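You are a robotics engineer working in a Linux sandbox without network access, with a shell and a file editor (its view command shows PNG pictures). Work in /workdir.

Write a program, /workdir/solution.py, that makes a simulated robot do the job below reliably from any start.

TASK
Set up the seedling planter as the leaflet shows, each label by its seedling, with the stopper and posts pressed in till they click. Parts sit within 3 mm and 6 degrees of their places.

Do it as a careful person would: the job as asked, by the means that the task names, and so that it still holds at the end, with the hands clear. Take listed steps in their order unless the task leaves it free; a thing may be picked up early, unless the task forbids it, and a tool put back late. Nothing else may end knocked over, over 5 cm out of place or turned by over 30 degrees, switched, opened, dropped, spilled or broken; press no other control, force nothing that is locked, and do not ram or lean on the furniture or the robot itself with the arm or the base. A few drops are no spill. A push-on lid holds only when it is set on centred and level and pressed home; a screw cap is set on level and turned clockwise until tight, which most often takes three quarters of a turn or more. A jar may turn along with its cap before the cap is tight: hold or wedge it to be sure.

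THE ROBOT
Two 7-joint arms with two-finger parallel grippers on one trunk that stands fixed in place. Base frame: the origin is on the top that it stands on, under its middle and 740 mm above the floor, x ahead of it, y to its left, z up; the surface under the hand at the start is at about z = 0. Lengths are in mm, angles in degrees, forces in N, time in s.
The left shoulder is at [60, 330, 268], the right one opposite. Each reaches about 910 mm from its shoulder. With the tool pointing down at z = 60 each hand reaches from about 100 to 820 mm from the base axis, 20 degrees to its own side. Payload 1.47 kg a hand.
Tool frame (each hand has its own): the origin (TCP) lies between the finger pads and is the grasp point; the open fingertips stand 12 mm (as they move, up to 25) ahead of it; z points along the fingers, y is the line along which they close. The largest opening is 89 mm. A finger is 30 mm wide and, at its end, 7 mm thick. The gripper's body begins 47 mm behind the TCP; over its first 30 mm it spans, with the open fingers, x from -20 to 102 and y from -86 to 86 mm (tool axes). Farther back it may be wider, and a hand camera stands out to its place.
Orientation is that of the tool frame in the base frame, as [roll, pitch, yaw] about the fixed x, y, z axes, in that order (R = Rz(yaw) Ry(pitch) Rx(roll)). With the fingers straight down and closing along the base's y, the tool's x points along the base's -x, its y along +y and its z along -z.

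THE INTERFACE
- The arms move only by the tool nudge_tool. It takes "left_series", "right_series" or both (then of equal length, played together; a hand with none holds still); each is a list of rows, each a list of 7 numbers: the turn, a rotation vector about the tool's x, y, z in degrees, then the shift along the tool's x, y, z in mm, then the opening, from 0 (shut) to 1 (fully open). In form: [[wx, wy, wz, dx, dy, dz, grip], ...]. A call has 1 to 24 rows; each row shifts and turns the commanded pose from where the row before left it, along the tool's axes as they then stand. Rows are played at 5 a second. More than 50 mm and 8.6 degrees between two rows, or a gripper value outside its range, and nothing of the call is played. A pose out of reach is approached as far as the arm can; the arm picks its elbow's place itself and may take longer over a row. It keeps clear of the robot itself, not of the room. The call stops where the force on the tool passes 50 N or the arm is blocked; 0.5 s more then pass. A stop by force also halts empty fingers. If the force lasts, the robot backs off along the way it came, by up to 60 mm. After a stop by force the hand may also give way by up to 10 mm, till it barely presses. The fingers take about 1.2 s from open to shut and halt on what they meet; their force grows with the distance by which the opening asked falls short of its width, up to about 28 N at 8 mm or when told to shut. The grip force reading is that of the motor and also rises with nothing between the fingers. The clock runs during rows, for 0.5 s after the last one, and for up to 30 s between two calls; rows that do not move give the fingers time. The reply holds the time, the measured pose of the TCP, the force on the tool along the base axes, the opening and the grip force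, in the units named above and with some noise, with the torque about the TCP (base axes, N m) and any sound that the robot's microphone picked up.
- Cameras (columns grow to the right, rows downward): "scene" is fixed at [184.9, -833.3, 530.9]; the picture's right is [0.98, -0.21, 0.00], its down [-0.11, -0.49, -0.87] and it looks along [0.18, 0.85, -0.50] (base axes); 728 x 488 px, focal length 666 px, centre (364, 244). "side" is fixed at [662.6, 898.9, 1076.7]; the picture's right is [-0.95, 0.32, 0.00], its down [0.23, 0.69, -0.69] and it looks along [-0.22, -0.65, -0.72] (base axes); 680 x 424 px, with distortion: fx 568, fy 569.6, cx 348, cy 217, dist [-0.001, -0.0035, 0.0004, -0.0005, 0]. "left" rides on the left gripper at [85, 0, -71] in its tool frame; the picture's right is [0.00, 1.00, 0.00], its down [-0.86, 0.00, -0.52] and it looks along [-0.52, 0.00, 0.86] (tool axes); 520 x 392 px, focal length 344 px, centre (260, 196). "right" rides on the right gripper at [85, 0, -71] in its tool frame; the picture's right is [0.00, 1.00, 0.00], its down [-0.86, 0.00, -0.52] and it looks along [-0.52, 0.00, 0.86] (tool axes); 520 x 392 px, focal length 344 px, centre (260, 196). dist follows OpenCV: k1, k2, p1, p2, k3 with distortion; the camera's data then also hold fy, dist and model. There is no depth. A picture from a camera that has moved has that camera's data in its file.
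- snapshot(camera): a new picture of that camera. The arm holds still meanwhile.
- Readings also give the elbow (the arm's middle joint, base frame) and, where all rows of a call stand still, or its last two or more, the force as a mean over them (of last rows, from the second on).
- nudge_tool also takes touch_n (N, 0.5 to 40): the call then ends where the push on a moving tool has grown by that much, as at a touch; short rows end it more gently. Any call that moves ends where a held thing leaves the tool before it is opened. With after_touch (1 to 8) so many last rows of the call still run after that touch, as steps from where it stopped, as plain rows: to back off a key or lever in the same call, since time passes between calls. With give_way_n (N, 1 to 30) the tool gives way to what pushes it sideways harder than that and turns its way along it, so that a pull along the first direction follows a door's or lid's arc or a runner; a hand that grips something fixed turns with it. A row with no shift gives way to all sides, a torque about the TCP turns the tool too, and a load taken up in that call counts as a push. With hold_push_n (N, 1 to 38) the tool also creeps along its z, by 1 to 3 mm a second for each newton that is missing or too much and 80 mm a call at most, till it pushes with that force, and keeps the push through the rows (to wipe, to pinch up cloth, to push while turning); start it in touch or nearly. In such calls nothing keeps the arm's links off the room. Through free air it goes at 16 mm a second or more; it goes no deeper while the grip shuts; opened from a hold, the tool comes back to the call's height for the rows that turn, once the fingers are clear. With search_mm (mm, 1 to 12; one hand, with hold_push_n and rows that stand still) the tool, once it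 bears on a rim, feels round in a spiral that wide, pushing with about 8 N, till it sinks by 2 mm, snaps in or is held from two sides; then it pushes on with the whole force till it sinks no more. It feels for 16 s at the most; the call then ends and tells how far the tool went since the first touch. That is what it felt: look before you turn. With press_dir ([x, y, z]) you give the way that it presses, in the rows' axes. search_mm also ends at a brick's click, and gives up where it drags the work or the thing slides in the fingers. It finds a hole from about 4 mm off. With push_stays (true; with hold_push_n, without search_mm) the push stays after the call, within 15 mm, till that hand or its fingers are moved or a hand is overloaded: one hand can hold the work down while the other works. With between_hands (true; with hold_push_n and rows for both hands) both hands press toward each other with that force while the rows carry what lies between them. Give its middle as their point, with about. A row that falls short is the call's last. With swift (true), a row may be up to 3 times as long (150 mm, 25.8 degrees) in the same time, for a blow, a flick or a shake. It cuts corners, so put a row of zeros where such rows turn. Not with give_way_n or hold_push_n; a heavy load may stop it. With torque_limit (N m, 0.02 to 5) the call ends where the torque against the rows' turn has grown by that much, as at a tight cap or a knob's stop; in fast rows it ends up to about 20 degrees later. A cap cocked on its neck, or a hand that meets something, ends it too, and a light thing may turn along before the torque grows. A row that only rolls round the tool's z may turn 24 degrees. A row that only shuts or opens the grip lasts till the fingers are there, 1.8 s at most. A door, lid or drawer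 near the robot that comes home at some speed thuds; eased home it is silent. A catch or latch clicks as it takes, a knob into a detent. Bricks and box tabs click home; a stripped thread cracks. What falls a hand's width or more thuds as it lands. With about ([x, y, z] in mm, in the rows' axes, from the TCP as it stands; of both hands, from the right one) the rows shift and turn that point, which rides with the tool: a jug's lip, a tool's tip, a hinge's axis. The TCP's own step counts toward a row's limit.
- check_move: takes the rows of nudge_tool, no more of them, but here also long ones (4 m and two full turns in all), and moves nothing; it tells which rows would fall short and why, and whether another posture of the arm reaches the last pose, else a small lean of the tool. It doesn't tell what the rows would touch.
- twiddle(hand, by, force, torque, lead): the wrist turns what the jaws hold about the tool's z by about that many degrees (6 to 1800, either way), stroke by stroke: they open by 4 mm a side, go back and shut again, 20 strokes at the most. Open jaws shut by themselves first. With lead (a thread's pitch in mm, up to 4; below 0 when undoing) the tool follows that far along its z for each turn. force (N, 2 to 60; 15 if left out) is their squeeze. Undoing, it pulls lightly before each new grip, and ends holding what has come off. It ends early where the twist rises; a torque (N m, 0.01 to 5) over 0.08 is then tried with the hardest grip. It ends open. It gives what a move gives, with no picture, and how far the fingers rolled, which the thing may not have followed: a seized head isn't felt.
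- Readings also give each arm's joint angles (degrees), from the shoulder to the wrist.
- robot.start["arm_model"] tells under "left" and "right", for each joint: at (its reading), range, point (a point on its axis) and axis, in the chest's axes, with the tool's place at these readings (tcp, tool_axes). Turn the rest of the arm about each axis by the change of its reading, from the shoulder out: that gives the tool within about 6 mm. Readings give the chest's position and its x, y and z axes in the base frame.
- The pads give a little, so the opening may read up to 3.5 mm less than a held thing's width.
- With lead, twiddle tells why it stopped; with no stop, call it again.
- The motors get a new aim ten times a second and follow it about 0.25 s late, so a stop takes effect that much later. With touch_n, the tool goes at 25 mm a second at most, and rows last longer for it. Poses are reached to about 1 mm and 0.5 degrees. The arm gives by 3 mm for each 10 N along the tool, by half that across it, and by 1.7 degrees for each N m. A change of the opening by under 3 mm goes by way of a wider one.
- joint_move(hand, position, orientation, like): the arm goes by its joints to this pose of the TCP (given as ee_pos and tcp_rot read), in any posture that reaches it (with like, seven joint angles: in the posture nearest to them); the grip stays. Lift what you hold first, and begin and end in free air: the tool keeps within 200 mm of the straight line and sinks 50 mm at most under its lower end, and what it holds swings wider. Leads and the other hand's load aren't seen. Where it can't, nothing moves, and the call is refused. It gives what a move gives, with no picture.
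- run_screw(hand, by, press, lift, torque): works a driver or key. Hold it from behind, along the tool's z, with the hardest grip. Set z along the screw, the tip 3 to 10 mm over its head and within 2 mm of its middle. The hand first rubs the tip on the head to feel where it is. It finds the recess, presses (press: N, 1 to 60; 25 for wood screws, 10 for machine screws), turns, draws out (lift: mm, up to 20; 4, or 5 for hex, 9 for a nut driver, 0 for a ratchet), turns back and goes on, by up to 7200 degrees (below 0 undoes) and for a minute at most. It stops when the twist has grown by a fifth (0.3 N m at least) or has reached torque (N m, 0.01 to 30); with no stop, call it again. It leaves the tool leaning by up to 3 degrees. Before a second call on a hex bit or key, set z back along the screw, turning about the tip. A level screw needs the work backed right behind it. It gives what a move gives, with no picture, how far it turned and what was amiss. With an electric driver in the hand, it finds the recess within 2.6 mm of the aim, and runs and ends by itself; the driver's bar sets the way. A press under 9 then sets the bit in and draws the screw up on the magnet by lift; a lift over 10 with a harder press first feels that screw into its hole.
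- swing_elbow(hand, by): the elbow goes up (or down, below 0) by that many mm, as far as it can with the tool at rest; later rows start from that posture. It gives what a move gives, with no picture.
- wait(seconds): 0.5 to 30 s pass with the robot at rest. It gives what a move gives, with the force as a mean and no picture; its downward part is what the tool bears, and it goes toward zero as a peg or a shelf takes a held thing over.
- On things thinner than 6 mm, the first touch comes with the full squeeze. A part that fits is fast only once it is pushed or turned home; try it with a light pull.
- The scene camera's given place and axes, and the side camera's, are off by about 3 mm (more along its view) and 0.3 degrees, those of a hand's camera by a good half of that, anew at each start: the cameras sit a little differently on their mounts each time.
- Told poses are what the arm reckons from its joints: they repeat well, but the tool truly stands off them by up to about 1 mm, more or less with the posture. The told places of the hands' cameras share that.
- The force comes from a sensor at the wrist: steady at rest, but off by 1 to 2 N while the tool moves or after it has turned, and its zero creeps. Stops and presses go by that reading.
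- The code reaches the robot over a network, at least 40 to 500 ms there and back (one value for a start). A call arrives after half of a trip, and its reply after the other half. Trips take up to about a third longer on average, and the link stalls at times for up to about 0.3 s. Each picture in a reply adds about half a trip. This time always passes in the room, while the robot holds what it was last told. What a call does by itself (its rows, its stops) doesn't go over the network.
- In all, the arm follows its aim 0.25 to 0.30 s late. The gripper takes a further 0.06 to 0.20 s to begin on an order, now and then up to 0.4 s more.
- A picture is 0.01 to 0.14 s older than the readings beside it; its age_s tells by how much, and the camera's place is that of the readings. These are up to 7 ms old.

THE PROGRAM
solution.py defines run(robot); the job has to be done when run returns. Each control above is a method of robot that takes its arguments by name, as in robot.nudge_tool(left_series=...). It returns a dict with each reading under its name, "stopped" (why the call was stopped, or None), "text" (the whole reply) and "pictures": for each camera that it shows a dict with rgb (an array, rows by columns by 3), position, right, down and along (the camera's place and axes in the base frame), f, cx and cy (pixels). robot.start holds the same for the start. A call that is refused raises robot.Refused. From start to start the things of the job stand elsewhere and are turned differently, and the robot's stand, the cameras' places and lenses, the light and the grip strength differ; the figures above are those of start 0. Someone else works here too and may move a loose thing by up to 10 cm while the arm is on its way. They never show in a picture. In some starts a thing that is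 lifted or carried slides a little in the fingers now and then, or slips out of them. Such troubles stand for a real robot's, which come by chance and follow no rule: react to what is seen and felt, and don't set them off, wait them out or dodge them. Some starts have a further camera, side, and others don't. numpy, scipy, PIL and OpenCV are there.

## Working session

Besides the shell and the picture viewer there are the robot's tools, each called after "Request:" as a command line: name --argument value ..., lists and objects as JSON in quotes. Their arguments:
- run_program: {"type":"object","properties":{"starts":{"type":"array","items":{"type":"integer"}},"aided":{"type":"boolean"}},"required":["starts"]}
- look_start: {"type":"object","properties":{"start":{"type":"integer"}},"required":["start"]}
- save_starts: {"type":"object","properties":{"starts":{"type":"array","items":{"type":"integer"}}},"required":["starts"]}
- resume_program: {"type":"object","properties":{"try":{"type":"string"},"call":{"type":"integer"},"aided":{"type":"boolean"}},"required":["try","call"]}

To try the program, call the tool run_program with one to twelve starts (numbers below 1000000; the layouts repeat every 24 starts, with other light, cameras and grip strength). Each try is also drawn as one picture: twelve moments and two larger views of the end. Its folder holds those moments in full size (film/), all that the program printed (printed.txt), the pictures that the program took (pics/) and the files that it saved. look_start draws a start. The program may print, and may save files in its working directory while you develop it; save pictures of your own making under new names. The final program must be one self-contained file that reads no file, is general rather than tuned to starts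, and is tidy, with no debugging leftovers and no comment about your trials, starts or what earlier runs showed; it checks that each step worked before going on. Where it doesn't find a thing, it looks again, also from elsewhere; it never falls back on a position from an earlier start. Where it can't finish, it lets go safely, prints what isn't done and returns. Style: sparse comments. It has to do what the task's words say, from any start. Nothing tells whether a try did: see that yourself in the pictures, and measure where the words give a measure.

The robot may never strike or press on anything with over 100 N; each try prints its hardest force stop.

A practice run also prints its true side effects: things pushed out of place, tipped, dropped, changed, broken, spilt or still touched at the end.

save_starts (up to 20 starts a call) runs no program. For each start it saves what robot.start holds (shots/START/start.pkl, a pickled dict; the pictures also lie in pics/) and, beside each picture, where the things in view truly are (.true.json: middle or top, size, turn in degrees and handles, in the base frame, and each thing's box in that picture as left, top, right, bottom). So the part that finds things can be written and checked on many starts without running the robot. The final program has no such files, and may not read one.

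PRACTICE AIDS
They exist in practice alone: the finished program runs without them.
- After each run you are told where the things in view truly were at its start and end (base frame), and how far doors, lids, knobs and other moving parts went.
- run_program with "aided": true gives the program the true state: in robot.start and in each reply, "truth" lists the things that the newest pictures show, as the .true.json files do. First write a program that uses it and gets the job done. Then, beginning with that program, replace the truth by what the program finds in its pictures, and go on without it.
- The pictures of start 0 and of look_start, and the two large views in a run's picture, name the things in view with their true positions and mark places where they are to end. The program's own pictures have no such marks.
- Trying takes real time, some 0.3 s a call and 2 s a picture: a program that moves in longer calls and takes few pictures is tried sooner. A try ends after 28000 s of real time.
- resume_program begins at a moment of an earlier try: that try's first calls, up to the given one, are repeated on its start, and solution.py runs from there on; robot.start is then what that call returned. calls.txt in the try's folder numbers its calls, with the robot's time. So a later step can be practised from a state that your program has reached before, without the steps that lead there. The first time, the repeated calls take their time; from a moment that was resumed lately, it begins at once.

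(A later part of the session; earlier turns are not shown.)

Request:
run_program --starts '[5,7,10,16,19,20,21,23]' --aided true

```text
start 5: the program ran to its end; ended at 71 s after 51 calls; force stops 0; side effects: none; picture: runs/007_start5/film.png
truly, at the start (base frame, mm): planter trough middle [357.0, -31.0, 38.0], turned -58.0 degrees; planter deck middle [364.0, 235.0, 11.0], turned -1.0 degrees; net cup middle [395.0, -540.0, 26.0], turned 158.0 degrees; basil seedling middle [391.0, -260.0, 44.0], turned 62.0 degrees; basil label middle [483.0, -465.0, 26.0], turned -100.0 degrees; net cup middle [31.0, -209.0, 26.0], turned 111.0 degrees; radish seedling middle [345.0, -444.0, 44.0], turned -171.0 degrees; radish label middle [512.0, -308.0, 26.0], turned -100.0 degrees; net cup middle [192.0, -467.0, 26.0], turned 167.0 degrees; squash seedling middle [323.0, -324.0, 44.0], turned -84.0 degrees; squash label middle [498.0, -387.0, 26.0], turned -100.0 degrees; grow light bar middle [145.0, -27.0, 10.0], turned 97.0 degrees; filler stopper middle [200.0, 402.0, 12.0], turned 76.0 degrees; lamp post middle [375.0, 343.0, 95.0], turned -84.0 degrees; lamp post middle [440.0, 349.0, 95.0], turned -84.0 degrees; label holder middle [498.0, -387.0, 9.0], turned -100.0 degrees
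truly, at the end (base frame, mm): planter trough middle [357.0, -31.0, 38.0], turned -58.0 degrees; planter deck middle [364.0, 235.0, 11.0], turned -1.0 degrees; net cup middle [395.0, -540.0, 26.0], turned 158.0 degrees; basil seedling middle [391.0, -260.0, 44.0], turned 62.0 degrees; basil label middle [483.0, -465.0, 26.0], turned -100.0 degrees; net cup middle [31.0, -209.0, 26.0], turned 111.0 degrees; radish seedling middle [345.0, -444.0, 44.0], turned -171.0 degrees; radish label middle [512.0, -308.0, 26.0], turned -100.0 degrees; net cup middle [192.0, -467.0, 26.0], turned 167.0 degrees; squash seedling middle [323.0, -324.0, 44.0], turned -84.0 degrees; squash label middle [498.0, -387.0, 26.0], turned -100.0 degrees; grow light bar middle [145.0, -27.0, 10.0], turned 97.0 degrees; filler stopper middle [200.0, 402.0, 12.0], turned 76.0 degrees; lamp post middle [375.0, 343.0, 95.0], turned -84.0 degrees; lamp post middle [440.0, 349.0, 95.0], turned -84.0 degrees; post holder middle [375.0, 343.0, 10.0], turned -84.0 degrees

start 7: the program ran to its end; ended at 60 s after 52 calls; force stops 0; side effects: none; picture: runs/007_start7/film.png
truly, at the start (base frame, mm): planter trough middle [409.0, 111.0, 38.0], turned 59.0 degrees; planter deck middle [383.0, 375.0, 11.0], turned 0.0 degrees; net cup middle [70.0, -141.0, 26.0], turned -71.0 degrees; basil seedling middle [229.0, -240.0, 44.0], turned -106.0 degrees; basil label middle [451.0, -290.0, 26.0], turned -96.0 degrees; net cup middle [552.0, -379.0, 26.0], turned 124.0 degrees; radish seedling middle [304.0, -203.0, 44.0], turned 127.0 degrees; radish label middle [467.0, -131.0, 26.0], turned -96.0 degrees; net cup middle [295.0, -367.0, 26.0], turned -35.0 degrees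; squash seedling middle [300.0, -112.0, 44.0], turned -61.0 degrees; squash label middle [459.0, -210.0, 26.0], turned -96.0 degrees; grow light bar middle [148.0, 98.0, 10.0], turned -110.0 degrees; filler stopper middle [283.0, 548.0, 12.0], turned -139.0 degrees; lamp post middle [432.0, 489.0, 95.0], turned -101.0 degrees; lamp post middle [496.0, 477.0, 95.0], turned -101.0 degrees; label holder middle [459.0, -210.0, 9.0], turned -96.0 degrees
truly, at the end (base frame, mm): planter trough middle [409.0, 111.0, 38.0], turned 59.0 degrees; planter deck middle [383.0, 375.0, 11.0], turned 0.0 degrees; net cup middle [70.0, -141.0, 26.0], turned -71.0 degrees; basil seedling middle [229.0, -240.0, 44.0], turned -106.0 degrees; basil label middle [451.0, -290.0, 26.0], turned -96.0 degrees; net cup middle [552.0, -379.0, 26.0], turned 124.0 degrees; radish seedling middle [304.0, -203.0, 44.0], turned 127.0 degrees; radish label middle [467.0, -131.0, 26.0], turned -96.0 degrees; net cup middle [295.0, -367.0, 26.0], turned -35.0 degrees; squash seedling middle [300.0, -112.0, 44.0], turned -61.0 degrees; squash label middle [459.0, -210.0, 26.0], turned -96.0 degrees; grow light bar middle [148.0, 98.0, 10.0], turned -110.0 degrees; filler stopper middle [283.0, 548.0, 12.0], turned -139.0 degrees; lamp post middle [432.0, 489.0, 95.0], turned -101.0 degrees; lamp post middle [496.0, 477.0, 95.0], turned -101.0 degrees; post holder middle [432.0, 489.0, 10.0], turned -101.0 degrees

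start 10: the program ran to its end; ended at 64 s after 52 calls; force stops 0; side effects: none; picture: runs/007_start10/film.png
truly, at the start (base frame, mm): planter trough middle [329.0, 104.0, 38.0], turned 91.0 degrees; planter deck middle [486.0, 59.0, 11.0], turned 94.0 degrees; net cup middle [114.0, 0.0, 26.0], turned 160.0 degrees; basil seedling middle [276.0, -237.0, 44.0], turned 88.0 degrees; basil label middle [438.0, -300.0, 26.0], turned -90.0 degrees; net cup middle [586.0, -144.0, 26.0], turned -40.0 degrees; radish seedling middle [274.0, -378.0, 44.0], turned -97.0 degrees; radish label middle [438.0, -140.0, 26.0], turned -90.0 degrees; net cup middle [206.0, -170.0, 26.0], turned 90.0 degrees; squash seedling middle [355.0, -183.0, 44.0], turned 39.0 degrees; squash label middle [438.0, -220.0, 26.0], turned -90.0 degrees; grow light bar middle [210.0, 70.0, 10.0], turned -87.0 degrees; filler stopper middle [300.0, 535.0, 12.0], turned -4.0 degrees; lamp post middle [202.0, 455.0, 95.0], turned -101.0 degrees; lamp post middle [265.0, 443.0, 95.0], turned -101.0 degrees; label holder middle [438.0, -220.0, 9.0], turned -90.0 degrees
truly, at the end (base frame, mm): planter trough middle [329.0, 104.0, 38.0], turned 91.0 degrees; planter deck middle [486.0, 59.0, 11.0], turned 94.0 degrees; net cup middle [114.0, 0.0, 26.0], turned 160.0 degrees; basil seedling middle [276.0, -237.0, 44.0], turned 88.0 degrees; basil label middle [438.0, -300.0, 26.0], turned -90.0 degrees; net cup middle [586.0, -144.0, 26.0], turned -40.0 degrees; radish seedling middle [274.0, -378.0, 44.0], turned -97.0 degrees; radish label middle [438.0, -140.0, 26.0], turned -90.0 degrees; net cup middle [206.0, -170.0, 26.0], turned 90.0 degrees; squash seedling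 middle [355.0, -183.0, 44.0], turned 39.0 degrees; squash label middle [438.0, -220.0, 26.0], turned -90.0 degrees; grow light bar middle [210.0, 70.0, 10.0], turned -87.0 degrees; filler stopper middle [300.0, 535.0, 12.0], turned -4.0 degrees; lamp post middle [202.0, 455.0, 95.0], turned -101.0 degrees; lamp post middle [265.0, 443.0, 95.0], turned -101.0 degrees; post holder middle [202.0, 455.0, 10.0], turned -101.0 degrees

start 16: the program ran to its end; ended at 65 s after 50 calls; force stops 0; side effects: none; picture: runs/007_start16/film.png
truly, at the start (base frame, mm): planter trough middle [332.0, 203.0, 38.0], turned -92.0 degrees; planter deck middle [493.0, 280.0, 11.0], turned -92.0 degrees; net cup middle [258.0, -86.0, 26.0], turned -56.0 degrees; basil seedling middle [343.0, -149.0, 44.0], turned -170.0 degrees; basil label middle [508.0, -102.0, 26.0], turned -104.0 degrees; net cup middle [165.0, -75.0, 26.0], turned -162.0 degrees; radish seedling middle [419.0, -218.0, 44.0], turned 110.0 degrees; radish label middle [547.0, 53.0, 26.0], turned -104.0 degrees; net cup middle [86.0, 105.0, 26.0], turned 108.0 degrees; squash seedling middle [443.0, -81.0, 44.0], turned -69.0 degrees; squash label middle [528.0, -24.0, 26.0], turned -104.0 degrees; grow light bar middle [217.0, 232.0, 10.0], turned 93.0 degrees; filler stopper middle [288.0, 639.0, 12.0], turned -179.0 degrees; lamp post middle [301.0, 464.0, 95.0], turned -99.0 degrees; lamp post middle [365.0, 454.0, 95.0], turned -99.0 degrees; label holder middle [528.0, -24.0, 9.0], turned -104.0 degrees
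truly, at the end (base frame, mm): planter trough middle [332.0, 203.0, 38.0], turned -92.0 degrees; planter deck middle [493.0, 280.0, 11.0], turned -92.0 degrees; net cup middle [258.0, -86.0, 26.0], turned -56.0 degrees; basil seedling middle [343.0, -149.0, 44.0], turned -170.0 degrees; basil label middle [508.0, -102.0, 26.0], turned -104.0 degrees; net cup middle [165.0, -75.0, 26.0], turned -162.0 degrees; radish seedling middle [419.0, -218.0, 44.0], turned 110.0 degrees; radish label middle [547.0, 53.0, 26.0], turned -104.0 degrees; net cup middle [86.0, 105.0, 26.0], turned 108.0 degrees; squash seedling middle [443.0, -81.0, 44.0], turned -69.0 degrees; squash label middle [528.0, -24.0, 26.0], turned -104.0 degrees; grow light bar middle [217.0, 232.0, 10.0], turned 93.0 degrees; filler stopper middle [288.0, 639.0, 12.0], turned -179.0 degrees; lamp post middle [301.0, 464.0, 95.0], turned -99.0 degrees; lamp post middle [365.0, 454.0, 95.0], turned -99.0 degrees; post holder middle [301.0, 464.0, 10.0], turned -99.0 degrees

start 19: the program ran to its end; ended at 65 s after 50 calls; force stops 0; side effects: none; picture: runs/007_start19/film.png
truly, at the start (base frame, mm): planter trough middle [311.0, -156.0, 38.0], turned -84.0 degrees; planter deck middle [258.0, 135.0, 11.0], turned 179.0 degrees; net cup middle [102.0, -453.0, 26.0], turned 48.0 degrees; basil seedling middle [200.0, -462.0, 44.0], turned 10.0 degrees; basil label middle [445.0, -536.0, 26.0], turned -92.0 degrees; net cup middle [97.0, -592.0, 26.0], turned 32.0 degrees; radish seedling middle [254.0, -563.0, 44.0], turned -159.0 degrees; radish label middle [449.0, -376.0, 26.0], turned -92.0 degrees; net cup middle [357.0, -557.0, 26.0], turned -60.0 degrees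; squash seedling middle [323.0, -375.0, 44.0], turned -108.0 degrees; squash label middle [447.0, -456.0, 26.0], turned -92.0 degrees; grow light bar middle [165.0, -155.0, 10.0], turned -83.0 degrees; filler stopper middle [256.0, 318.0, 12.0], turned -54.0 degrees; lamp post middle [267.0, 234.0, 95.0], turned -90.0 degrees; lamp post middle [332.0, 233.0, 95.0], turned -90.0 degrees; leaflet middle [593.0, -90.0, 133.0], turned -100.0 degrees
truly, at the end (base frame, mm): planter trough middle [311.0, -156.0, 38.0], turned -84.0 degrees; planter deck middle [258.0, 135.0, 11.0], turned 179.0 degrees; net cup middle [102.0, -453.0, 26.0], turned 48.0 degrees; basil seedling middle [200.0, -462.0, 44.0], turned 10.0 degrees; basil label middle [445.0, -536.0, 26.0], turned -92.0 degrees; net cup middle [97.0, -592.0, 26.0], turned 32.0 degrees; radish seedling middle [254.0, -563.0, 44.0], turned -159.0 degrees; radish label middle [449.0, -376.0, 26.0], turned -92.0 degrees; net cup middle [357.0, -557.0, 26.0], turned -60.0 degrees; squash seedling middle [323.0, -375.0, 44.0], turned -108.0 degrees; squash label middle [447.0, -456.0, 26.0], turned -92.0 degrees; grow light bar middle [165.0, -155.0, 10.0], turned -83.0 degrees; filler stopper middle [256.0, 318.0, 12.0], turned -54.0 degrees; lamp post middle [267.0, 234.0, 95.0], turned -90.0 degrees; lamp post middle [332.0, 233.0, 95.0], turned -90.0 degrees; label holder middle [447.0, -456.0, 9.0], turned -92.0 degrees

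start 20: the program ran to its end; ended at 75 s after 51 calls; force stops 0; side effects: none; picture: runs/007_start20/film.png
truly, at the start (base frame, mm): planter trough middle [292.0, 279.0, 38.0], turned -85.0 degrees; planter deck middle [465.0, 428.0, 11.0], turned 86.0 degrees; net cup middle [141.0, 126.0, 26.0], turned -93.0 degrees; basil seedling middle [345.0, -85.0, 44.0], turned -101.0 degrees; basil label middle [429.0, -55.0, 26.0], turned -110.0 degrees; net cup middle [334.0, -275.0, 26.0], turned 40.0 degrees; radish seedling middle [256.0, -91.0, 44.0], turned 147.0 degrees; radish label middle [484.0, 95.0, 26.0], turned -110.0 degrees; net cup middle [169.0, -184.0, 26.0], turned 80.0 degrees; squash seedling middle [355.0, 37.0, 44.0], turned 67.0 degrees; squash label middle [457.0, 20.0, 26.0], turned -110.0 degrees; grow light bar middle [66.0, 574.0, 10.0], turned 59.0 degrees; filler stopper middle [242.0, 713.0, 12.0], turned 103.0 degrees; lamp post middle [299.0, 639.0, 95.0], turned -88.0 degrees; lamp post middle [364.0, 641.0, 95.0], turned -88.0 degrees; label holder middle [457.0, 20.0, 9.0], turned -110.0 degrees
truly, at the end (base frame, mm): planter trough middle [292.0, 279.0, 38.0], turned -85.0 degrees; planter deck middle [465.0, 428.0, 11.0], turned 86.0 degrees; net cup middle [141.0, 126.0, 26.0], turned -93.0 degrees; basil seedling middle [345.0, -85.0, 44.0], turned -101.0 degrees; basil label middle [429.0, -55.0, 26.0], turned -110.0 degrees; net cup middle [334.0, -275.0, 26.0], turned 40.0 degrees; radish seedling middle [256.0, -91.0, 44.0], turned 147.0 degrees; radish label middle [484.0, 95.0, 26.0], turned -110.0 degrees; net cup middle [169.0, -184.0, 26.0], turned 80.0 degrees; squash seedling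 middle [355.0, 37.0, 44.0], turned 67.0 degrees; squash label middle [457.0, 20.0, 26.0], turned -110.0 degrees; grow light bar middle [66.0, 574.0, 10.0], turned 59.0 degrees; filler stopper middle [242.0, 713.0, 12.0], turned 103.0 degrees; lamp post middle [299.0, 639.0, 95.0], turned -88.0 degrees; lamp post middle [364.0, 641.0, 95.0], turned -88.0 degrees; post holder middle [299.0, 639.0, 10.0], turned -88.0 degrees

start 21: the program ran to its end; ended at 62 s after 52 calls; force stops 0; side effects: none; picture: runs/007_start21/film.png
truly, at the start (base frame, mm): planter trough middle [290.0, -67.0, 38.0], turned 96.0 degrees; planter deck middle [438.0, 25.0, 11.0], turned 89.0 degrees; net cup middle [416.0, -230.0, 26.0], turned -67.0 degrees; basil seedling middle [162.0, -260.0, 44.0], turned 42.0 degrees; basil label middle [415.0, -512.0, 26.0], turned -107.0 degrees; net cup middle [61.0, -132.0, 26.0], turned -50.0 degrees; radish seedling middle [232.0, -469.0, 44.0], turned 6.0 degrees; radish label middle [462.0, -359.0, 26.0], turned -107.0 degrees; net cup middle [121.0, -484.0, 26.0], turned 151.0 degrees; squash seedling middle [162.0, -189.0, 44.0], turned -86.0 degrees; squash label middle [438.0, -436.0, 26.0], turned -107.0 degrees; grow light bar middle [174.0, 49.0, 10.0], turned 91.0 degrees; filler stopper middle [175.0, 331.0, 12.0], turned -2.0 degrees; lamp post middle [319.0, 272.0, 95.0], turned -122.0 degrees; lamp post middle [374.0, 238.0, 95.0], turned -122.0 degrees; leaflet middle [635.0, -227.0, 133.0], turned -83.0 degrees
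truly, at the end (base frame, mm): planter trough middle [290.0, -67.0, 38.0], turned 96.0 degrees; planter deck middle [438.0, 25.0, 11.0], turned 89.0 degrees; net cup middle [416.0, -230.0, 26.0], turned -67.0 degrees; basil seedling middle [162.0, -260.0, 44.0], turned 42.0 degrees; basil label middle [415.0, -512.0, 26.0], turned -107.0 degrees; net cup middle [61.0, -132.0, 26.0], turned -50.0 degrees; radish seedling middle [232.0, -469.0, 44.0], turned 6.0 degrees; radish label middle [462.0, -359.0, 26.0], turned -107.0 degrees; net cup middle [121.0, -484.0, 26.0], turned 151.0 degrees; squash seedling middle [162.0, -189.0, 44.0], turned -86.0 degrees; squash label middle [438.0, -436.0, 26.0], turned -107.0 degrees; grow light bar middle [174.0, 49.0, 10.0], turned 91.0 degrees; filler stopper middle [175.0, 331.0, 12.0], turned -2.0 degrees; lamp post middle [319.0, 272.0, 95.0], turned -122.0 degrees; lamp post middle [374.0, 238.0, 95.0], turned -122.0 degrees; label holder middle [438.0, -436.0, 9.0], turned -107.0 degrees

start 23: the program ran to its end; ended at 78 s after 51 calls; force stops 0; side effects: none; picture: runs/007_start23/film.png
truly, at the start (base frame, mm): planter trough middle [191.0, -90.0, 38.0], turned -78.0 degrees; planter deck middle [401.0, 173.0, 11.0], turned 1.0 degrees; net cup middle [104.0, -496.0, 26.0], turned 79.0 degrees; basil seedling middle [283.0, -417.0, 44.0], turned 59.0 degrees; basil label middle [428.0, -491.0, 26.0], turned -91.0 degrees; net cup middle [338.0, -103.0, 26.0], turned -4.0 degrees; radish seedling middle [465.0, -596.0, 44.0], turned 164.0 degrees; radish label middle [433.0, -331.0, 26.0], turned -91.0 degrees; net cup middle [523.0, -437.0, 26.0], turned -67.0 degrees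; squash seedling middle [346.0, -395.0, 44.0], turned 148.0 degrees; squash label middle [431.0, -411.0, 26.0], turned -91.0 degrees; grow light bar middle [454.0, -108.0, 10.0], turned -102.0 degrees; filler stopper middle [210.0, 279.0, 12.0], turned -34.0 degrees; lamp post middle [373.0, 311.0, 95.0], turned -84.0 degrees; lamp post middle [438.0, 318.0, 95.0], turned -84.0 degrees; leaflet middle [666.0, -163.0, 133.0], turned -90.0 degrees
truly, at the end (base frame, mm): planter trough middle [191.0, -90.0, 38.0], turned -78.0 degrees; planter deck middle [401.0, 173.0, 11.0], turned 1.0 degrees; net cup middle [104.0, -496.0, 26.0], turned 79.0 degrees; basil seedling middle [283.0, -417.0, 44.0], turned 59.0 degrees; basil label middle [428.0, -491.0, 26.0], turned -91.0 degrees; net cup middle [338.0, -103.0, 26.0], turned -4.0 degrees; radish seedling middle [465.0, -596.0, 44.0], turned 164.0 degrees; radish label middle [433.0, -331.0, 26.0], turned -91.0 degrees; net cup middle [523.0, -437.0, 26.0], turned -67.0 degrees; squash seedling middle [346.0, -395.0, 44.0], turned 148.0 degrees; squash label middle [431.0, -411.0, 26.0], turned -91.0 degrees; grow light bar middle [454.0, -108.0, 10.0], turned -102.0 degrees; filler stopper middle [210.0, 279.0, 12.0], turned -34.0 degrees; lamp post middle [373.0, 311.0, 95.0], turned -84.0 degrees; lamp post middle [438.0, 318.0, 95.0], turned -84.0 degrees; label holder middle [431.0, -411.0, 9.0], turned -91.0 degrees
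```

```bash
cd /workdir; rm -rf runs/006_*; ls -l --time-style=full-iso runs/*/survey.pkl | cut -c30-; cut -c1-200 runs/*_start19/printed.txt | head -9; grep -h -v '^  # [0-9]' runs/007*/printed.txt | cut -c1-200 | grep -v '^ *$' | head
```

```text
6000 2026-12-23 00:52:51.572875355 +0000 runs/007_start10/survey.pkl
5993 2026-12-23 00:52:48.017891658 +0000 runs/007_start16/survey.pkl
5593 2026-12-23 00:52:13.654210282 +0000 runs/007_start19/survey.pkl
6273 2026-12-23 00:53:00.675355059 +0000 runs/007_start20/survey.pkl
5714 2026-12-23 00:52:53.916272887 +0000 runs/007_start21/survey.pkl
6009 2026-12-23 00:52:24.450874080 +0000 runs/007_start23/survey.pkl
6018 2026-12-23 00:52:19.818018696 +0000 runs/007_start5/survey.pkl
5994 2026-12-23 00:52:08.491971314 +0000 runs/007_start7/survey.pkl
  # 1.4 nudge l 3x[   0.     0.    -0.     0.    -0.  -109.8] g89  -> [462.2, -15.8, 380.0] [-180.0, 0.0, 180.0] F[0.6, -0.3, -0.2] T[0.04, 0.1, -0.01] o88.8/0.1  
  # 2.6 nudge r 2x[  0.   -0.    0.    0.3   0.1 -80.6] g89  -> [68.3, -730.1, 379.5] [-180.0, 0.0, -179.9] F[0.0, -0.2, -0.1] T[0.03, 0.0, 0.0] o88.8/0.1  
  # 4.7 joint r [ 293.9 -605.3  415.7]  -> [294.4, -604.6, 415.6] [179.9, -31.2, -79.8] F[-0.1, -0.3, -0.4] T[-0.02, 0.0, 0.03] o88.8/0.0 [-38. -41.   0. 131. -22.  67.  47.] 
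  # 9.3 joint l [293.9 605.3 415.7]  -> [293.7, 605.2, 415.5] [179.9, -30.7, 80.1] F[0.1, 0.2, 0.4] T[0.0, 0.01, 0.01] o88.8/0.0 [-38. -41.   0. 131. -22.  68.  46.] 
  # 10.3 joint l [293.9 605.3 415.7]  -> [294.1, 605.1, 415.7] [-180.0, -30.8, 80.0] F[-0.4, -0.2, 0.1] T[0.06, -0.05, -0.03] o88.8/0.1 [-38. -41.   0. 131. -22.  68.  46.] 
  # 11.5 wait l [] {'seconds': 0.5} -> [294.1, 605.1, 415.7] [-180.0, -30.8, 80.0] F[-0.1, -0.3, 0.2] T[0.08, -0.01, 0.0] o88.8/0.1  
  # 14.3 joint l [394.7 430.  395.7]  -> [394.8, 429.5, 395.7] [-179.8, -31.0, 0.0] F[-0.4, 0.2, 0.3] T[0.03, -0.04, -0.02] o88.8/0.1 [-23. -48.  -0. 139.  13.  60. -27.] 
  # 15.5 wait l [] {'seconds': 0.5} -> [394.6, 430.1, 395.5] [-179.9, -31.1, 0.1] F[-0.7, 0.0, 0.0] T[0.06, -0.09, -0.02] o88.8/0.1  
  # 18.0 joint l [511.1 118.1 374.5]  -> [511.4, 117.2, 374.3] [179.9, 0.0, -10.2] F[-0.5, 0.4, -0.3] T[0.01, -0.06, -0.01] o88.8/0.1 [19.  5.  7. 87. -0. 88. 15.] 
```

```bash
cd /workdir && ls && cat build.sh && cat src/00_geometry.py
```

```text
__pycache__
build.sh
cal0.py
dev_log.py
exp_survey.py
explore_base.py
geo.py
lib.py
mock.py
mont.py
pics
runs
shots
solution.py
src
start0
t.py
tab.py
v
#!/bin/bash
cd /workdir; python3 - "$@" <<'P'
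import sys,glob
parts=[open(f).read().strip('\n') for f in sorted(glob.glob('src/[0-9]*.py'))]
open('lib.py','w').write('\n\n\n'.join(parts)+'\n')
parts+=[open(f).read().strip('\n') for f in sys.argv[1:]]
open('solution.py','w').write('\n\n\n'.join(parts)+'\n')
P
python3 -m py_compile solution.py
"""Sets up the seedling planter: deck, stopper, net cups, seedlings, labels, posts, light bar."""
import itertools

import cv2
import numpy as np
from scipy.optimize import least_squares
from scipy.spatial.transform import Rotation

HANDS = ("left", "right")
OTHER = {"left": "right", "right": "left"}
SIDE = {"left": 1, "right": -1}
UP = np.array([0.0, 0.0, 1.0])


class Trouble(Exception):
    """A step did not work."""


# ---------------------------------------------------------------- poses (4 x 4, mm and degrees)

def shift(x=0.0, y=0.0, z=0.0):
    pose = np.eye(4)
    pose[:3, 3] = x, y, z
    return pose


def turn(x=0.0, y=0.0, z=0.0):
    pose = np.eye(4)
    pose[:3, :3] = cv2.Rodrigues(np.radians([x, y, z]))[0]
    return pose


def upright(x, y, z, yaw=0.0):
    return shift(x, y, z) @ turn(z=yaw)


def pointing_down(point, yaw, pitch=0.0):
    return shift(*point) @ turn(z=yaw) @ np.diag([1.0, -1, -1, 1]) @ turn(y=pitch)


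def inverse(pose):
    return np.linalg.inv(pose)


def apply(pose, points):
    return np.asarray(points, float) @ pose[:3, :3].T + pose[:3, 3]


def place_of(pose):
    return pose[:3, 3].copy()


def yaw_of(pose):
    return np.degrees(np.arctan2(pose[1, 0], pose[0, 0]))


def tilt_of(pose):
    return np.degrees(np.arccos(np.clip(pose[2, 2], -1, 1)))


def turn_of(pose):
    return Rotation.from_matrix(pose[..., :3, :3]).as_rotvec(degrees=True)


def wrap(angle):
    return (angle + 180) % 360 - 180


def length(vector):
    return np.linalg.norm(vector, axis=-1)


def grid(*axes):
    return np.array(list(itertools.product(*axes)), float)


class Solid:
    """A box whose edges along z are rounded; fully rounded, it is a cylinder."""

    def __init__(self, low, high, rounding=0.0, pose=np.eye(4)):
        self.low, self.high = np.array(low, float), np.array(high, float)
        self.rounding, self.pose = rounding, pose

    def at(self, pose):
        return Solid(self.low, self.high, self.rounding, pose @ self.pose)

    def distance(self, points):
        local = (points - self.pose[:3, 3]) @ self.pose[:3, :3]
        out = abs(local - (self.low + self.high) / 2) - (self.high - self.low) / 2
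        x, y, z = out[..., 0] + self.rounding, out[..., 1] + self.rounding, out[..., 2]
        flat = np.hypot(np.maximum(x, 0), np.maximum(y, 0)) + np.minimum(np.maximum(x, y), 0) - self.rounding
        return np.hypot(np.maximum(flat, 0), np.maximum(z, 0)) + np.minimum(np.maximum(flat, z), 0)

    def corners(self):
        r = self.rounding
        inner = grid(*zip(self.low + [r, r, 0], self.high - [r, r, 0]))
        angles = np.radians(np.arange(0, 360, 15 if r else 360))
        rim = r * np.c_[np.cos(angles), np.sin(angles), 0 * angles]
        return apply(self.pose, np.unique((inner[:, None] + rim).reshape(-1, 3), axis=0))

    def points(self, spacing):
        axes = [np.linspace(a, b, int(np.ceil((b - a) / spacing)) + 1) for a, b in zip(self.low, self.high)]
        inner = apply(self.pose, grid(*axes))
        axis = apply(self.pose, grid(*[[c] for c in (self.low + self.high)[:2] / 2], axes[2]))
        return np.vstack([inner[self.distance(inner) < 0.1], axis, self.corners()[::3 if self.rounding else 1]])


def cylinder(radius, low, high, x=0.0, y=0.0):
    return Solid([x - radius, y - radius, low], [x + radius, y + radius, high], radius)


def block(half_x, half_y, low, high, x=0.0, y=0.0):
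    return Solid([x - half_x, y - half_y, low], [x + half_x, y + half_y, high])


def clearance(centres, radii, solids, limit=80.0):
    """The least gap between sets of balls (..., n, 3) and the solids."""
    gap = np.full(centres.shape[:-2], limit)
    for solid in solids:
        gap = np.minimum(gap, (solid.distance(centres) - radii).min(-1))
    return gap
```

```bash
cd /workdir && cat src/10_kinematics.py src/20_motion.py
```

```text
# ---------------------------------------------------------------- the robot's shape

FULL_GAP = 88.7
CAMERA_MOUNT = shift(85, 0, -70.6) @ turn(z=90) @ turn(x=-31.14)
STAND = [cylinder(45, 0, 95), Solid([-75, -28, 85], [58, 28, 130]), cylinder(18, 0, 1000).at(shift(z=100) @ turn(y=-14))]


def fingertip(gap):
    """How far the fingertips stand ahead of the TCP: the fingers swing on links."""
    return np.sqrt(55 ** 2 - (gap / 2 - 8.9) ** 2) - 30


def finger_solids(gap):
    tip, half = fingertip(gap), gap / 2
    one = [Solid([-15, half, tip - 40], [15, half + 7, tip]),
           Solid([-16.5, half, tip - 42], [16.5, half + 12.5, tip - 9]),
           Solid([-16.5, half, tip - 75], [16.5, half + 19, tip - 38])]
    return one + [solid.at(turn(z=180)) for solid in one]


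def hand_balls(gap):
    """Balls (x, y, z, radius) in the tool frame that outline the hand and its camera."""
    tip, half = fingertip(gap), gap / 2
    across = (-15, -7.5, 0, 7.5, 15)
    finger = np.vstack([grid(across, (half, half + 7), [tip], [0]),
                        grid((-16, 0, 16), [half + 12.5], (tip - 10, tip - 25), [0]),
                        grid((-16, 16), [half], (tip - 12, tip - 25, tip - 38), [0]),
                        grid((-8, 8), [half + 10], [tip - 46], [9]),
                        [[0, half + 24, tip - 57, 10], [0, half + 39, tip - 70, 12]]])
    body = np.vstack([grid((-18, 0, 18), (-39, -20, 0, 20, 39), [-61], [14]),
                      grid([0], (-20, 20), (-90, -125), [39]),
                      grid([-44], (-8, 8), (-93, -108), [17]),
                      [[0, 0, -165, 48], [93, 0, -83, 21], [65, 0, -102, 10], [48, 0, -112, 10]]])
    return np.vstack([finger, finger * [1, -1, 1, 1], body])


class Arm:
    """Kinematics of one arm; all methods work on many postures at once."""

    def __init__(self, model, chest):
        self.rest = np.array(model["at"])
        self.low, self.high = np.array(model["range"]).T
        self.points = apply(chest, model["point"])
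        axes = np.array(model["axis"]) @ chest[:3, :3].T
        self.axes = axes / length(axes)[:, None]
        self.cross = np.array([np.cross(np.eye(3), axis) for axis in self.axes])
        tool = shift(*model["tcp"])
        tool[:3, :3] = Rotation.from_matrix(np.array(model["tool_axes"]).T).as_matrix()
        self.tool = chest @ tool
        self.shoulder = self.points[0]
        x, y, z = self.shoulder
        self.column = [cylinder(66, 0, 12, x, y), cylinder(50, 0, z, x, y), block(25, 25, 0, 50, x - 75, y)]
        upper, elbow, wrist, flange = self.points[[2, 3, 4, 6]]
        knee = wrist + self.axes[4] * ((elbow - wrist) @ self.axes[4])
        heel = flange - 97 * self.tool[:3, 2]
        links = [(1, self.shoulder, 85), (2, (self.shoulder + upper) / 2, 65), (2, upper, 60), (3, elbow, 80)]
        links += [(3, knee + (wrist - knee) * s, 55) for s in (0.2, 0.4, 0.6, 0.8)]
        links += [(4, wrist, 68), (5, heel, 50), (5, (heel + flange) / 2, 45)]
        self.ball_link, self.ball_centre, self.ball_radius = (np.array(column) for column in zip(*links))

    def links(self, joints):
        angle = np.radians(np.asarray(joints) - self.rest)[..., None, None]
        spin = np.eye(3) + np.sin(angle) * self.cross + (1 - np.cos(angle)) * (self.cross @ self.cross)
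        moves = np.zeros(spin.shape[:-2] + (4, 4))
        moves[..., :3, :3] = spin
        moves[..., :3, 3] = self.points - (spin @ self.points[..., None])[..., 0]
        moves[..., 3, 3] = 1
        for i in range(1, 7):
            moves[..., i, :, :] = moves[..., i - 1, :, :] @ moves[..., i, :, :]
        return moves

    def pose(self, joints):
        return self.links(joints)[..., 6, :, :] @ self.tool

    def balls(self, joints):
        moves = self.links(joints)[..., self.ball_link, :, :]
        return (moves[..., :3, :3] @ self.ball_centre[..., None])[..., 0] + moves[..., :3, 3]

    def reach(self, poses, joints, free=np.ones(7), rounds=25):
        """Walks from the given postures to the poses; returns the postures and which arrived."""
        joints = np.array(joints, float)
        for _ in range(rounds):
            moves = self.links(joints)
            now = moves[:, 6] @ self.tool
            twist = np.radians(turn_of(poses[:, :3, :3] @ now[:, :3, :3].transpose(0, 2, 1)))
            error = np.c_[(poses[:, :3, 3] - now[:, :3, 3]) / 300, twist]
            if length(error).max() < 1e-3:
                break
            axes = (moves[..., :3, :3] @ self.axes[..., None])[..., 0]
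            points = (moves[..., :3, :3] @ self.points[..., None])[..., 0] + moves[..., :3, 3]
            slope = np.concatenate([np.cross(axes, now[:, None, :3, 3] - points) / 300, axes], -1) * free[:, None]
            normal = slope.transpose(0, 2, 1) @ slope + 1e-3 * np.eye(6)
            step = np.degrees(slope @ np.linalg.solve(normal, error[..., None]))[..., 0]
            joints += step / np.maximum(1, abs(step).max(1, keepdims=True) / 20)
        return joints, length(error) < 3e-3

    def slack(self, joints):
        return np.minimum(joints - self.low, self.high - joints).min(-1)

    def postures(self, poses, swivels):
        """Elbow-up postures with the third joint at the given angles."""
        offset = poses[:, :2, 3] - 150 * poses[:, :2, 2] - self.shoulder[:2]
        bearing = np.degrees(np.arctan2(offset[:, 1], offset[:, 0]))
        yaw = np.degrees(np.arctan2(poses[:, 0, 1], -poses[:, 1, 1]))
        sense = np.sign(self.axes[0, 2])
        seeds = np.tile([0.0, -10, 0, 110, 0, 70, 0], (len(poses), 1))
        seeds[:, 0], seeds[:, 2], seeds[:, 6] = sense * bearing - swivels, swivels, sense * wrap(bearing - yaw)
        joints, arrived = self.reach(poses, seeds, np.array([1.0, 1, 0, 1, 1, 1, 1]))
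        joints[:, [0, 4, 6]] = wrap(joints[:, [0, 4, 6]])
        return joints, arrived & (self.slack(joints) > 4)
# ---------------------------------------------------------------- moving

class Body:
    """The robot's calls, with the latest readings and the pose each hand was last told."""

    def __init__(self, robot):
        self.robot, self.reading = robot, robot.start
        chest = shift(*robot.start["chest position"])
        self.arms = {hand: Arm(robot.start["arm_model"][hand], chest) for hand in HANDS}
        self.aim = {hand: self.pose(hand) for hand in HANDS}
        self.gap = {hand: self.opening(hand) for hand in HANDS}
        self.load = {hand: np.zeros((0, 4)) for hand in HANDS}

    def pose(self, hand):
        pose = shift(*self.reading[hand + "_ee_pos"])
        pose[:3, :3] = Rotation.from_euler("xyz", self.reading[hand + "_tcp_rot"], degrees=True).as_matrix()
        return pose

    def joints(self, hand):
        return np.array(self.reading[hand + "_joint angles"])

    def opening(self, hand):
        return float(np.clip(self.reading[hand + "_opening"], 0, FULL_GAP))

    def force(self, hand):
        return np.array(self.reading[hand + "_wrist_force"])

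    def call(self, control, **arguments):
        self.reading = getattr(self.robot, control)(**arguments)
        for hand in HANDS:
            lag = inverse(self.aim[hand]) @ self.pose(hand)
            if length(place_of(lag)) > 1.3 or length(turn_of(lag)) > 0.6:
                self.aim[hand] = self.pose(hand)
        return self.reading["stopped"]

    def play(self, hand, steps, **options):
        """Plays steps (turn and shift in the tool's axes); returns why they stopped, if they did."""
        grip = float(np.clip(self.gap[hand] / FULL_GAP, 0, 1))
        for first in range(0, len(steps), 24):
            rows = [[*map(float, step), grip] for step in steps[first:first + 24]]
            for row in rows:
                self.aim[hand] = self.aim[hand] @ shift(*row[3:6]) @ turn(*row[:3])
            try:
                stopped = self.call("nudge_tool", **{hand + "_series": rows}, **options)
            except self.robot.Refused as refusal:
                stopped = str(refusal)
            if stopped:
                self.aim[hand] = self.pose(hand)
                return stopped
        return None

    def steps(self, start, target, stride):
        spin, way = turn_of(inverse(start) @ target), place_of(target) - place_of(start)
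        count = int(max(1, np.ceil(length(way) / stride), np.ceil(length(spin) / 6)))
        return [[*(spin / count), *(way / count @ (start @ turn(*(spin * i / count)))[:3, :3])] for i in range(count)]

    def glide(self, hand, target, stride=30.0, **options):
        return self.play(hand, self.steps(self.aim[hand], target, stride), **options)

    def set_gap(self, hand, gap):
        self.gap[hand] = gap
        return self.play(hand, [[0] * 6])

    def outline(self, hand, joints, gap=None, load=None):
        """Centres and radii of the balls of an arm, its hand and its load, in that order."""
        arm = self.arms[hand]
        tool = np.vstack([hand_balls(self.opening(hand) if gap is None else gap),
                          self.load[hand] if load is None else load])
        poses = arm.pose(joints)
        centres = tool[:, :3] @ np.swapaxes(poses[..., :3, :3], -1, -2) + poses[..., None, :3, 3]
        return np.concatenate([arm.balls(joints), centres], -2), np.r_[arm.ball_radius, tool[:, 3]]

    def self_clearance(self, hand, centres, radii, other_joints=None):
        """The gap to the stand, the arm's own foot and upper arm, and the other arm."""
        arm, other = self.arms[hand], OTHER[hand]
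        tool = len(arm.ball_radius)
        gap = np.minimum(clearance(centres, radii, STAND + self.arms[other].column),
                         clearance(centres[..., tool:, :], radii[tool:], arm.column))
        own = length(centres[..., tool:, None, :] - centres[..., None, :3, :]) - radii[tool:, None] - radii[:3]
        theirs, their_radii = self.outline(other, self.joints(other) if other_joints is None else other_joints)
        apart = length(centres[..., None, :] - theirs) - radii[:, None] - their_radii
        return np.minimum(gap, np.minimum(own.min((-1, -2)) + 15, apart.min((-1, -2))))

    def room(self, hand, joints, solids, gap=None, load=None):
        """For each posture, the gap to the solids and the gap to the robot itself."""
        centres, radii = self.outline(hand, joints, gap, load)
        return clearance(centres[..., 2:, :], radii[2:], solids), self.self_clearance(hand, centres, radii)

    def posture_for(self, hand, pose, solids):
        swivels = np.array([0.0, -30, 30, -60, 60])
        joints, reached = self.arms[hand].postures(np.array([pose] * len(swivels)), swivels)
        good = np.flatnonzero(reached & (np.minimum(*self.room(hand, joints, solids)) > 8))
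        return joints[good[0]] if len(good) else None

    def raised(self, hand, joints, height):
        arm = self.arms[hand]
        pose = arm.pose(joints)
        if pose[2, 3] > height - 15:
            return []
        pose[2, 3] = height
        lifted, reached = arm.reach(pose[None], joints[None])
        return [lifted[0]] if reached[0] and arm.slack(lifted[0]) > 1 else []

    def routes(self, hand, goal, solids):
        """Ways through joint space to the goal that keep clear of everything, the lowest first."""
        def room(joints):
            to_things, to_itself = self.room(hand, joints, solids)
            return np.minimum(to_things, to_itself + 10)

        start = self.joints(hand)
        wanted = min(25.0, 0.8 * room(np.array([start, goal])).min() - 1)
        middle = (start + goal) / 2
        middle[:6] = middle[0] + middle[2], -12, 0, 100, 0, 90
        for detour, height in itertools.product(([], [middle]), (0, 170, 220, 280, 350, 420, 490)):
            stops = [start, *self.raised(hand, start, height), *detour, *self.raised(hand, goal, height), goal]
            legs = [np.linspace(a, b, int(abs(b - a).max() / 3) + 2) for a, b in zip(stops, stops[1:])]
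            if all(room(leg).min() >= wanted for leg in legs):
                yield [q for a, b in zip(stops, stops[1:]) for q in np.linspace(a, b, int(abs(b - a)[0] / 80) + 2)[1:]]

    def swing(self, hand, pose, joints):
        angles = Rotation.from_matrix(pose[:3, :3]).as_euler("xyz", degrees=True)
        stopped = self.call("joint_move", hand=hand, position=place_of(pose).tolist(), orientation=angles.tolist(),
                            like=joints.tolist())
        self.aim[hand] = self.pose(hand)
        return stopped

    def travel(self, hand, pose, solids, joints=None):
        """Brings a hand through free air to a pose."""
        joints = self.posture_for(hand, pose, solids) if joints is None else joints
        if joints is None:
            raise Trouble(f"the {hand} hand has no room at {place_of(pose).round()}")
        for skipped in range(5):
            route = next(itertools.islice(self.routes(hand, joints, solids), 2 * skipped, None), None)
            if route is None:
                break
            try:
                for stop in route:
                    stopped = self.swing(hand, pose if stop is route[-1] else self.arms[hand].pose(stop), stop)
                    if stopped:
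                        raise Trouble(f"the {hand} arm was stopped on its way: {stopped}")
                return
            except self.robot.Refused:
                continue
        raise Trouble(f"the {hand} arm finds no way to {place_of(pose).round()}")
```

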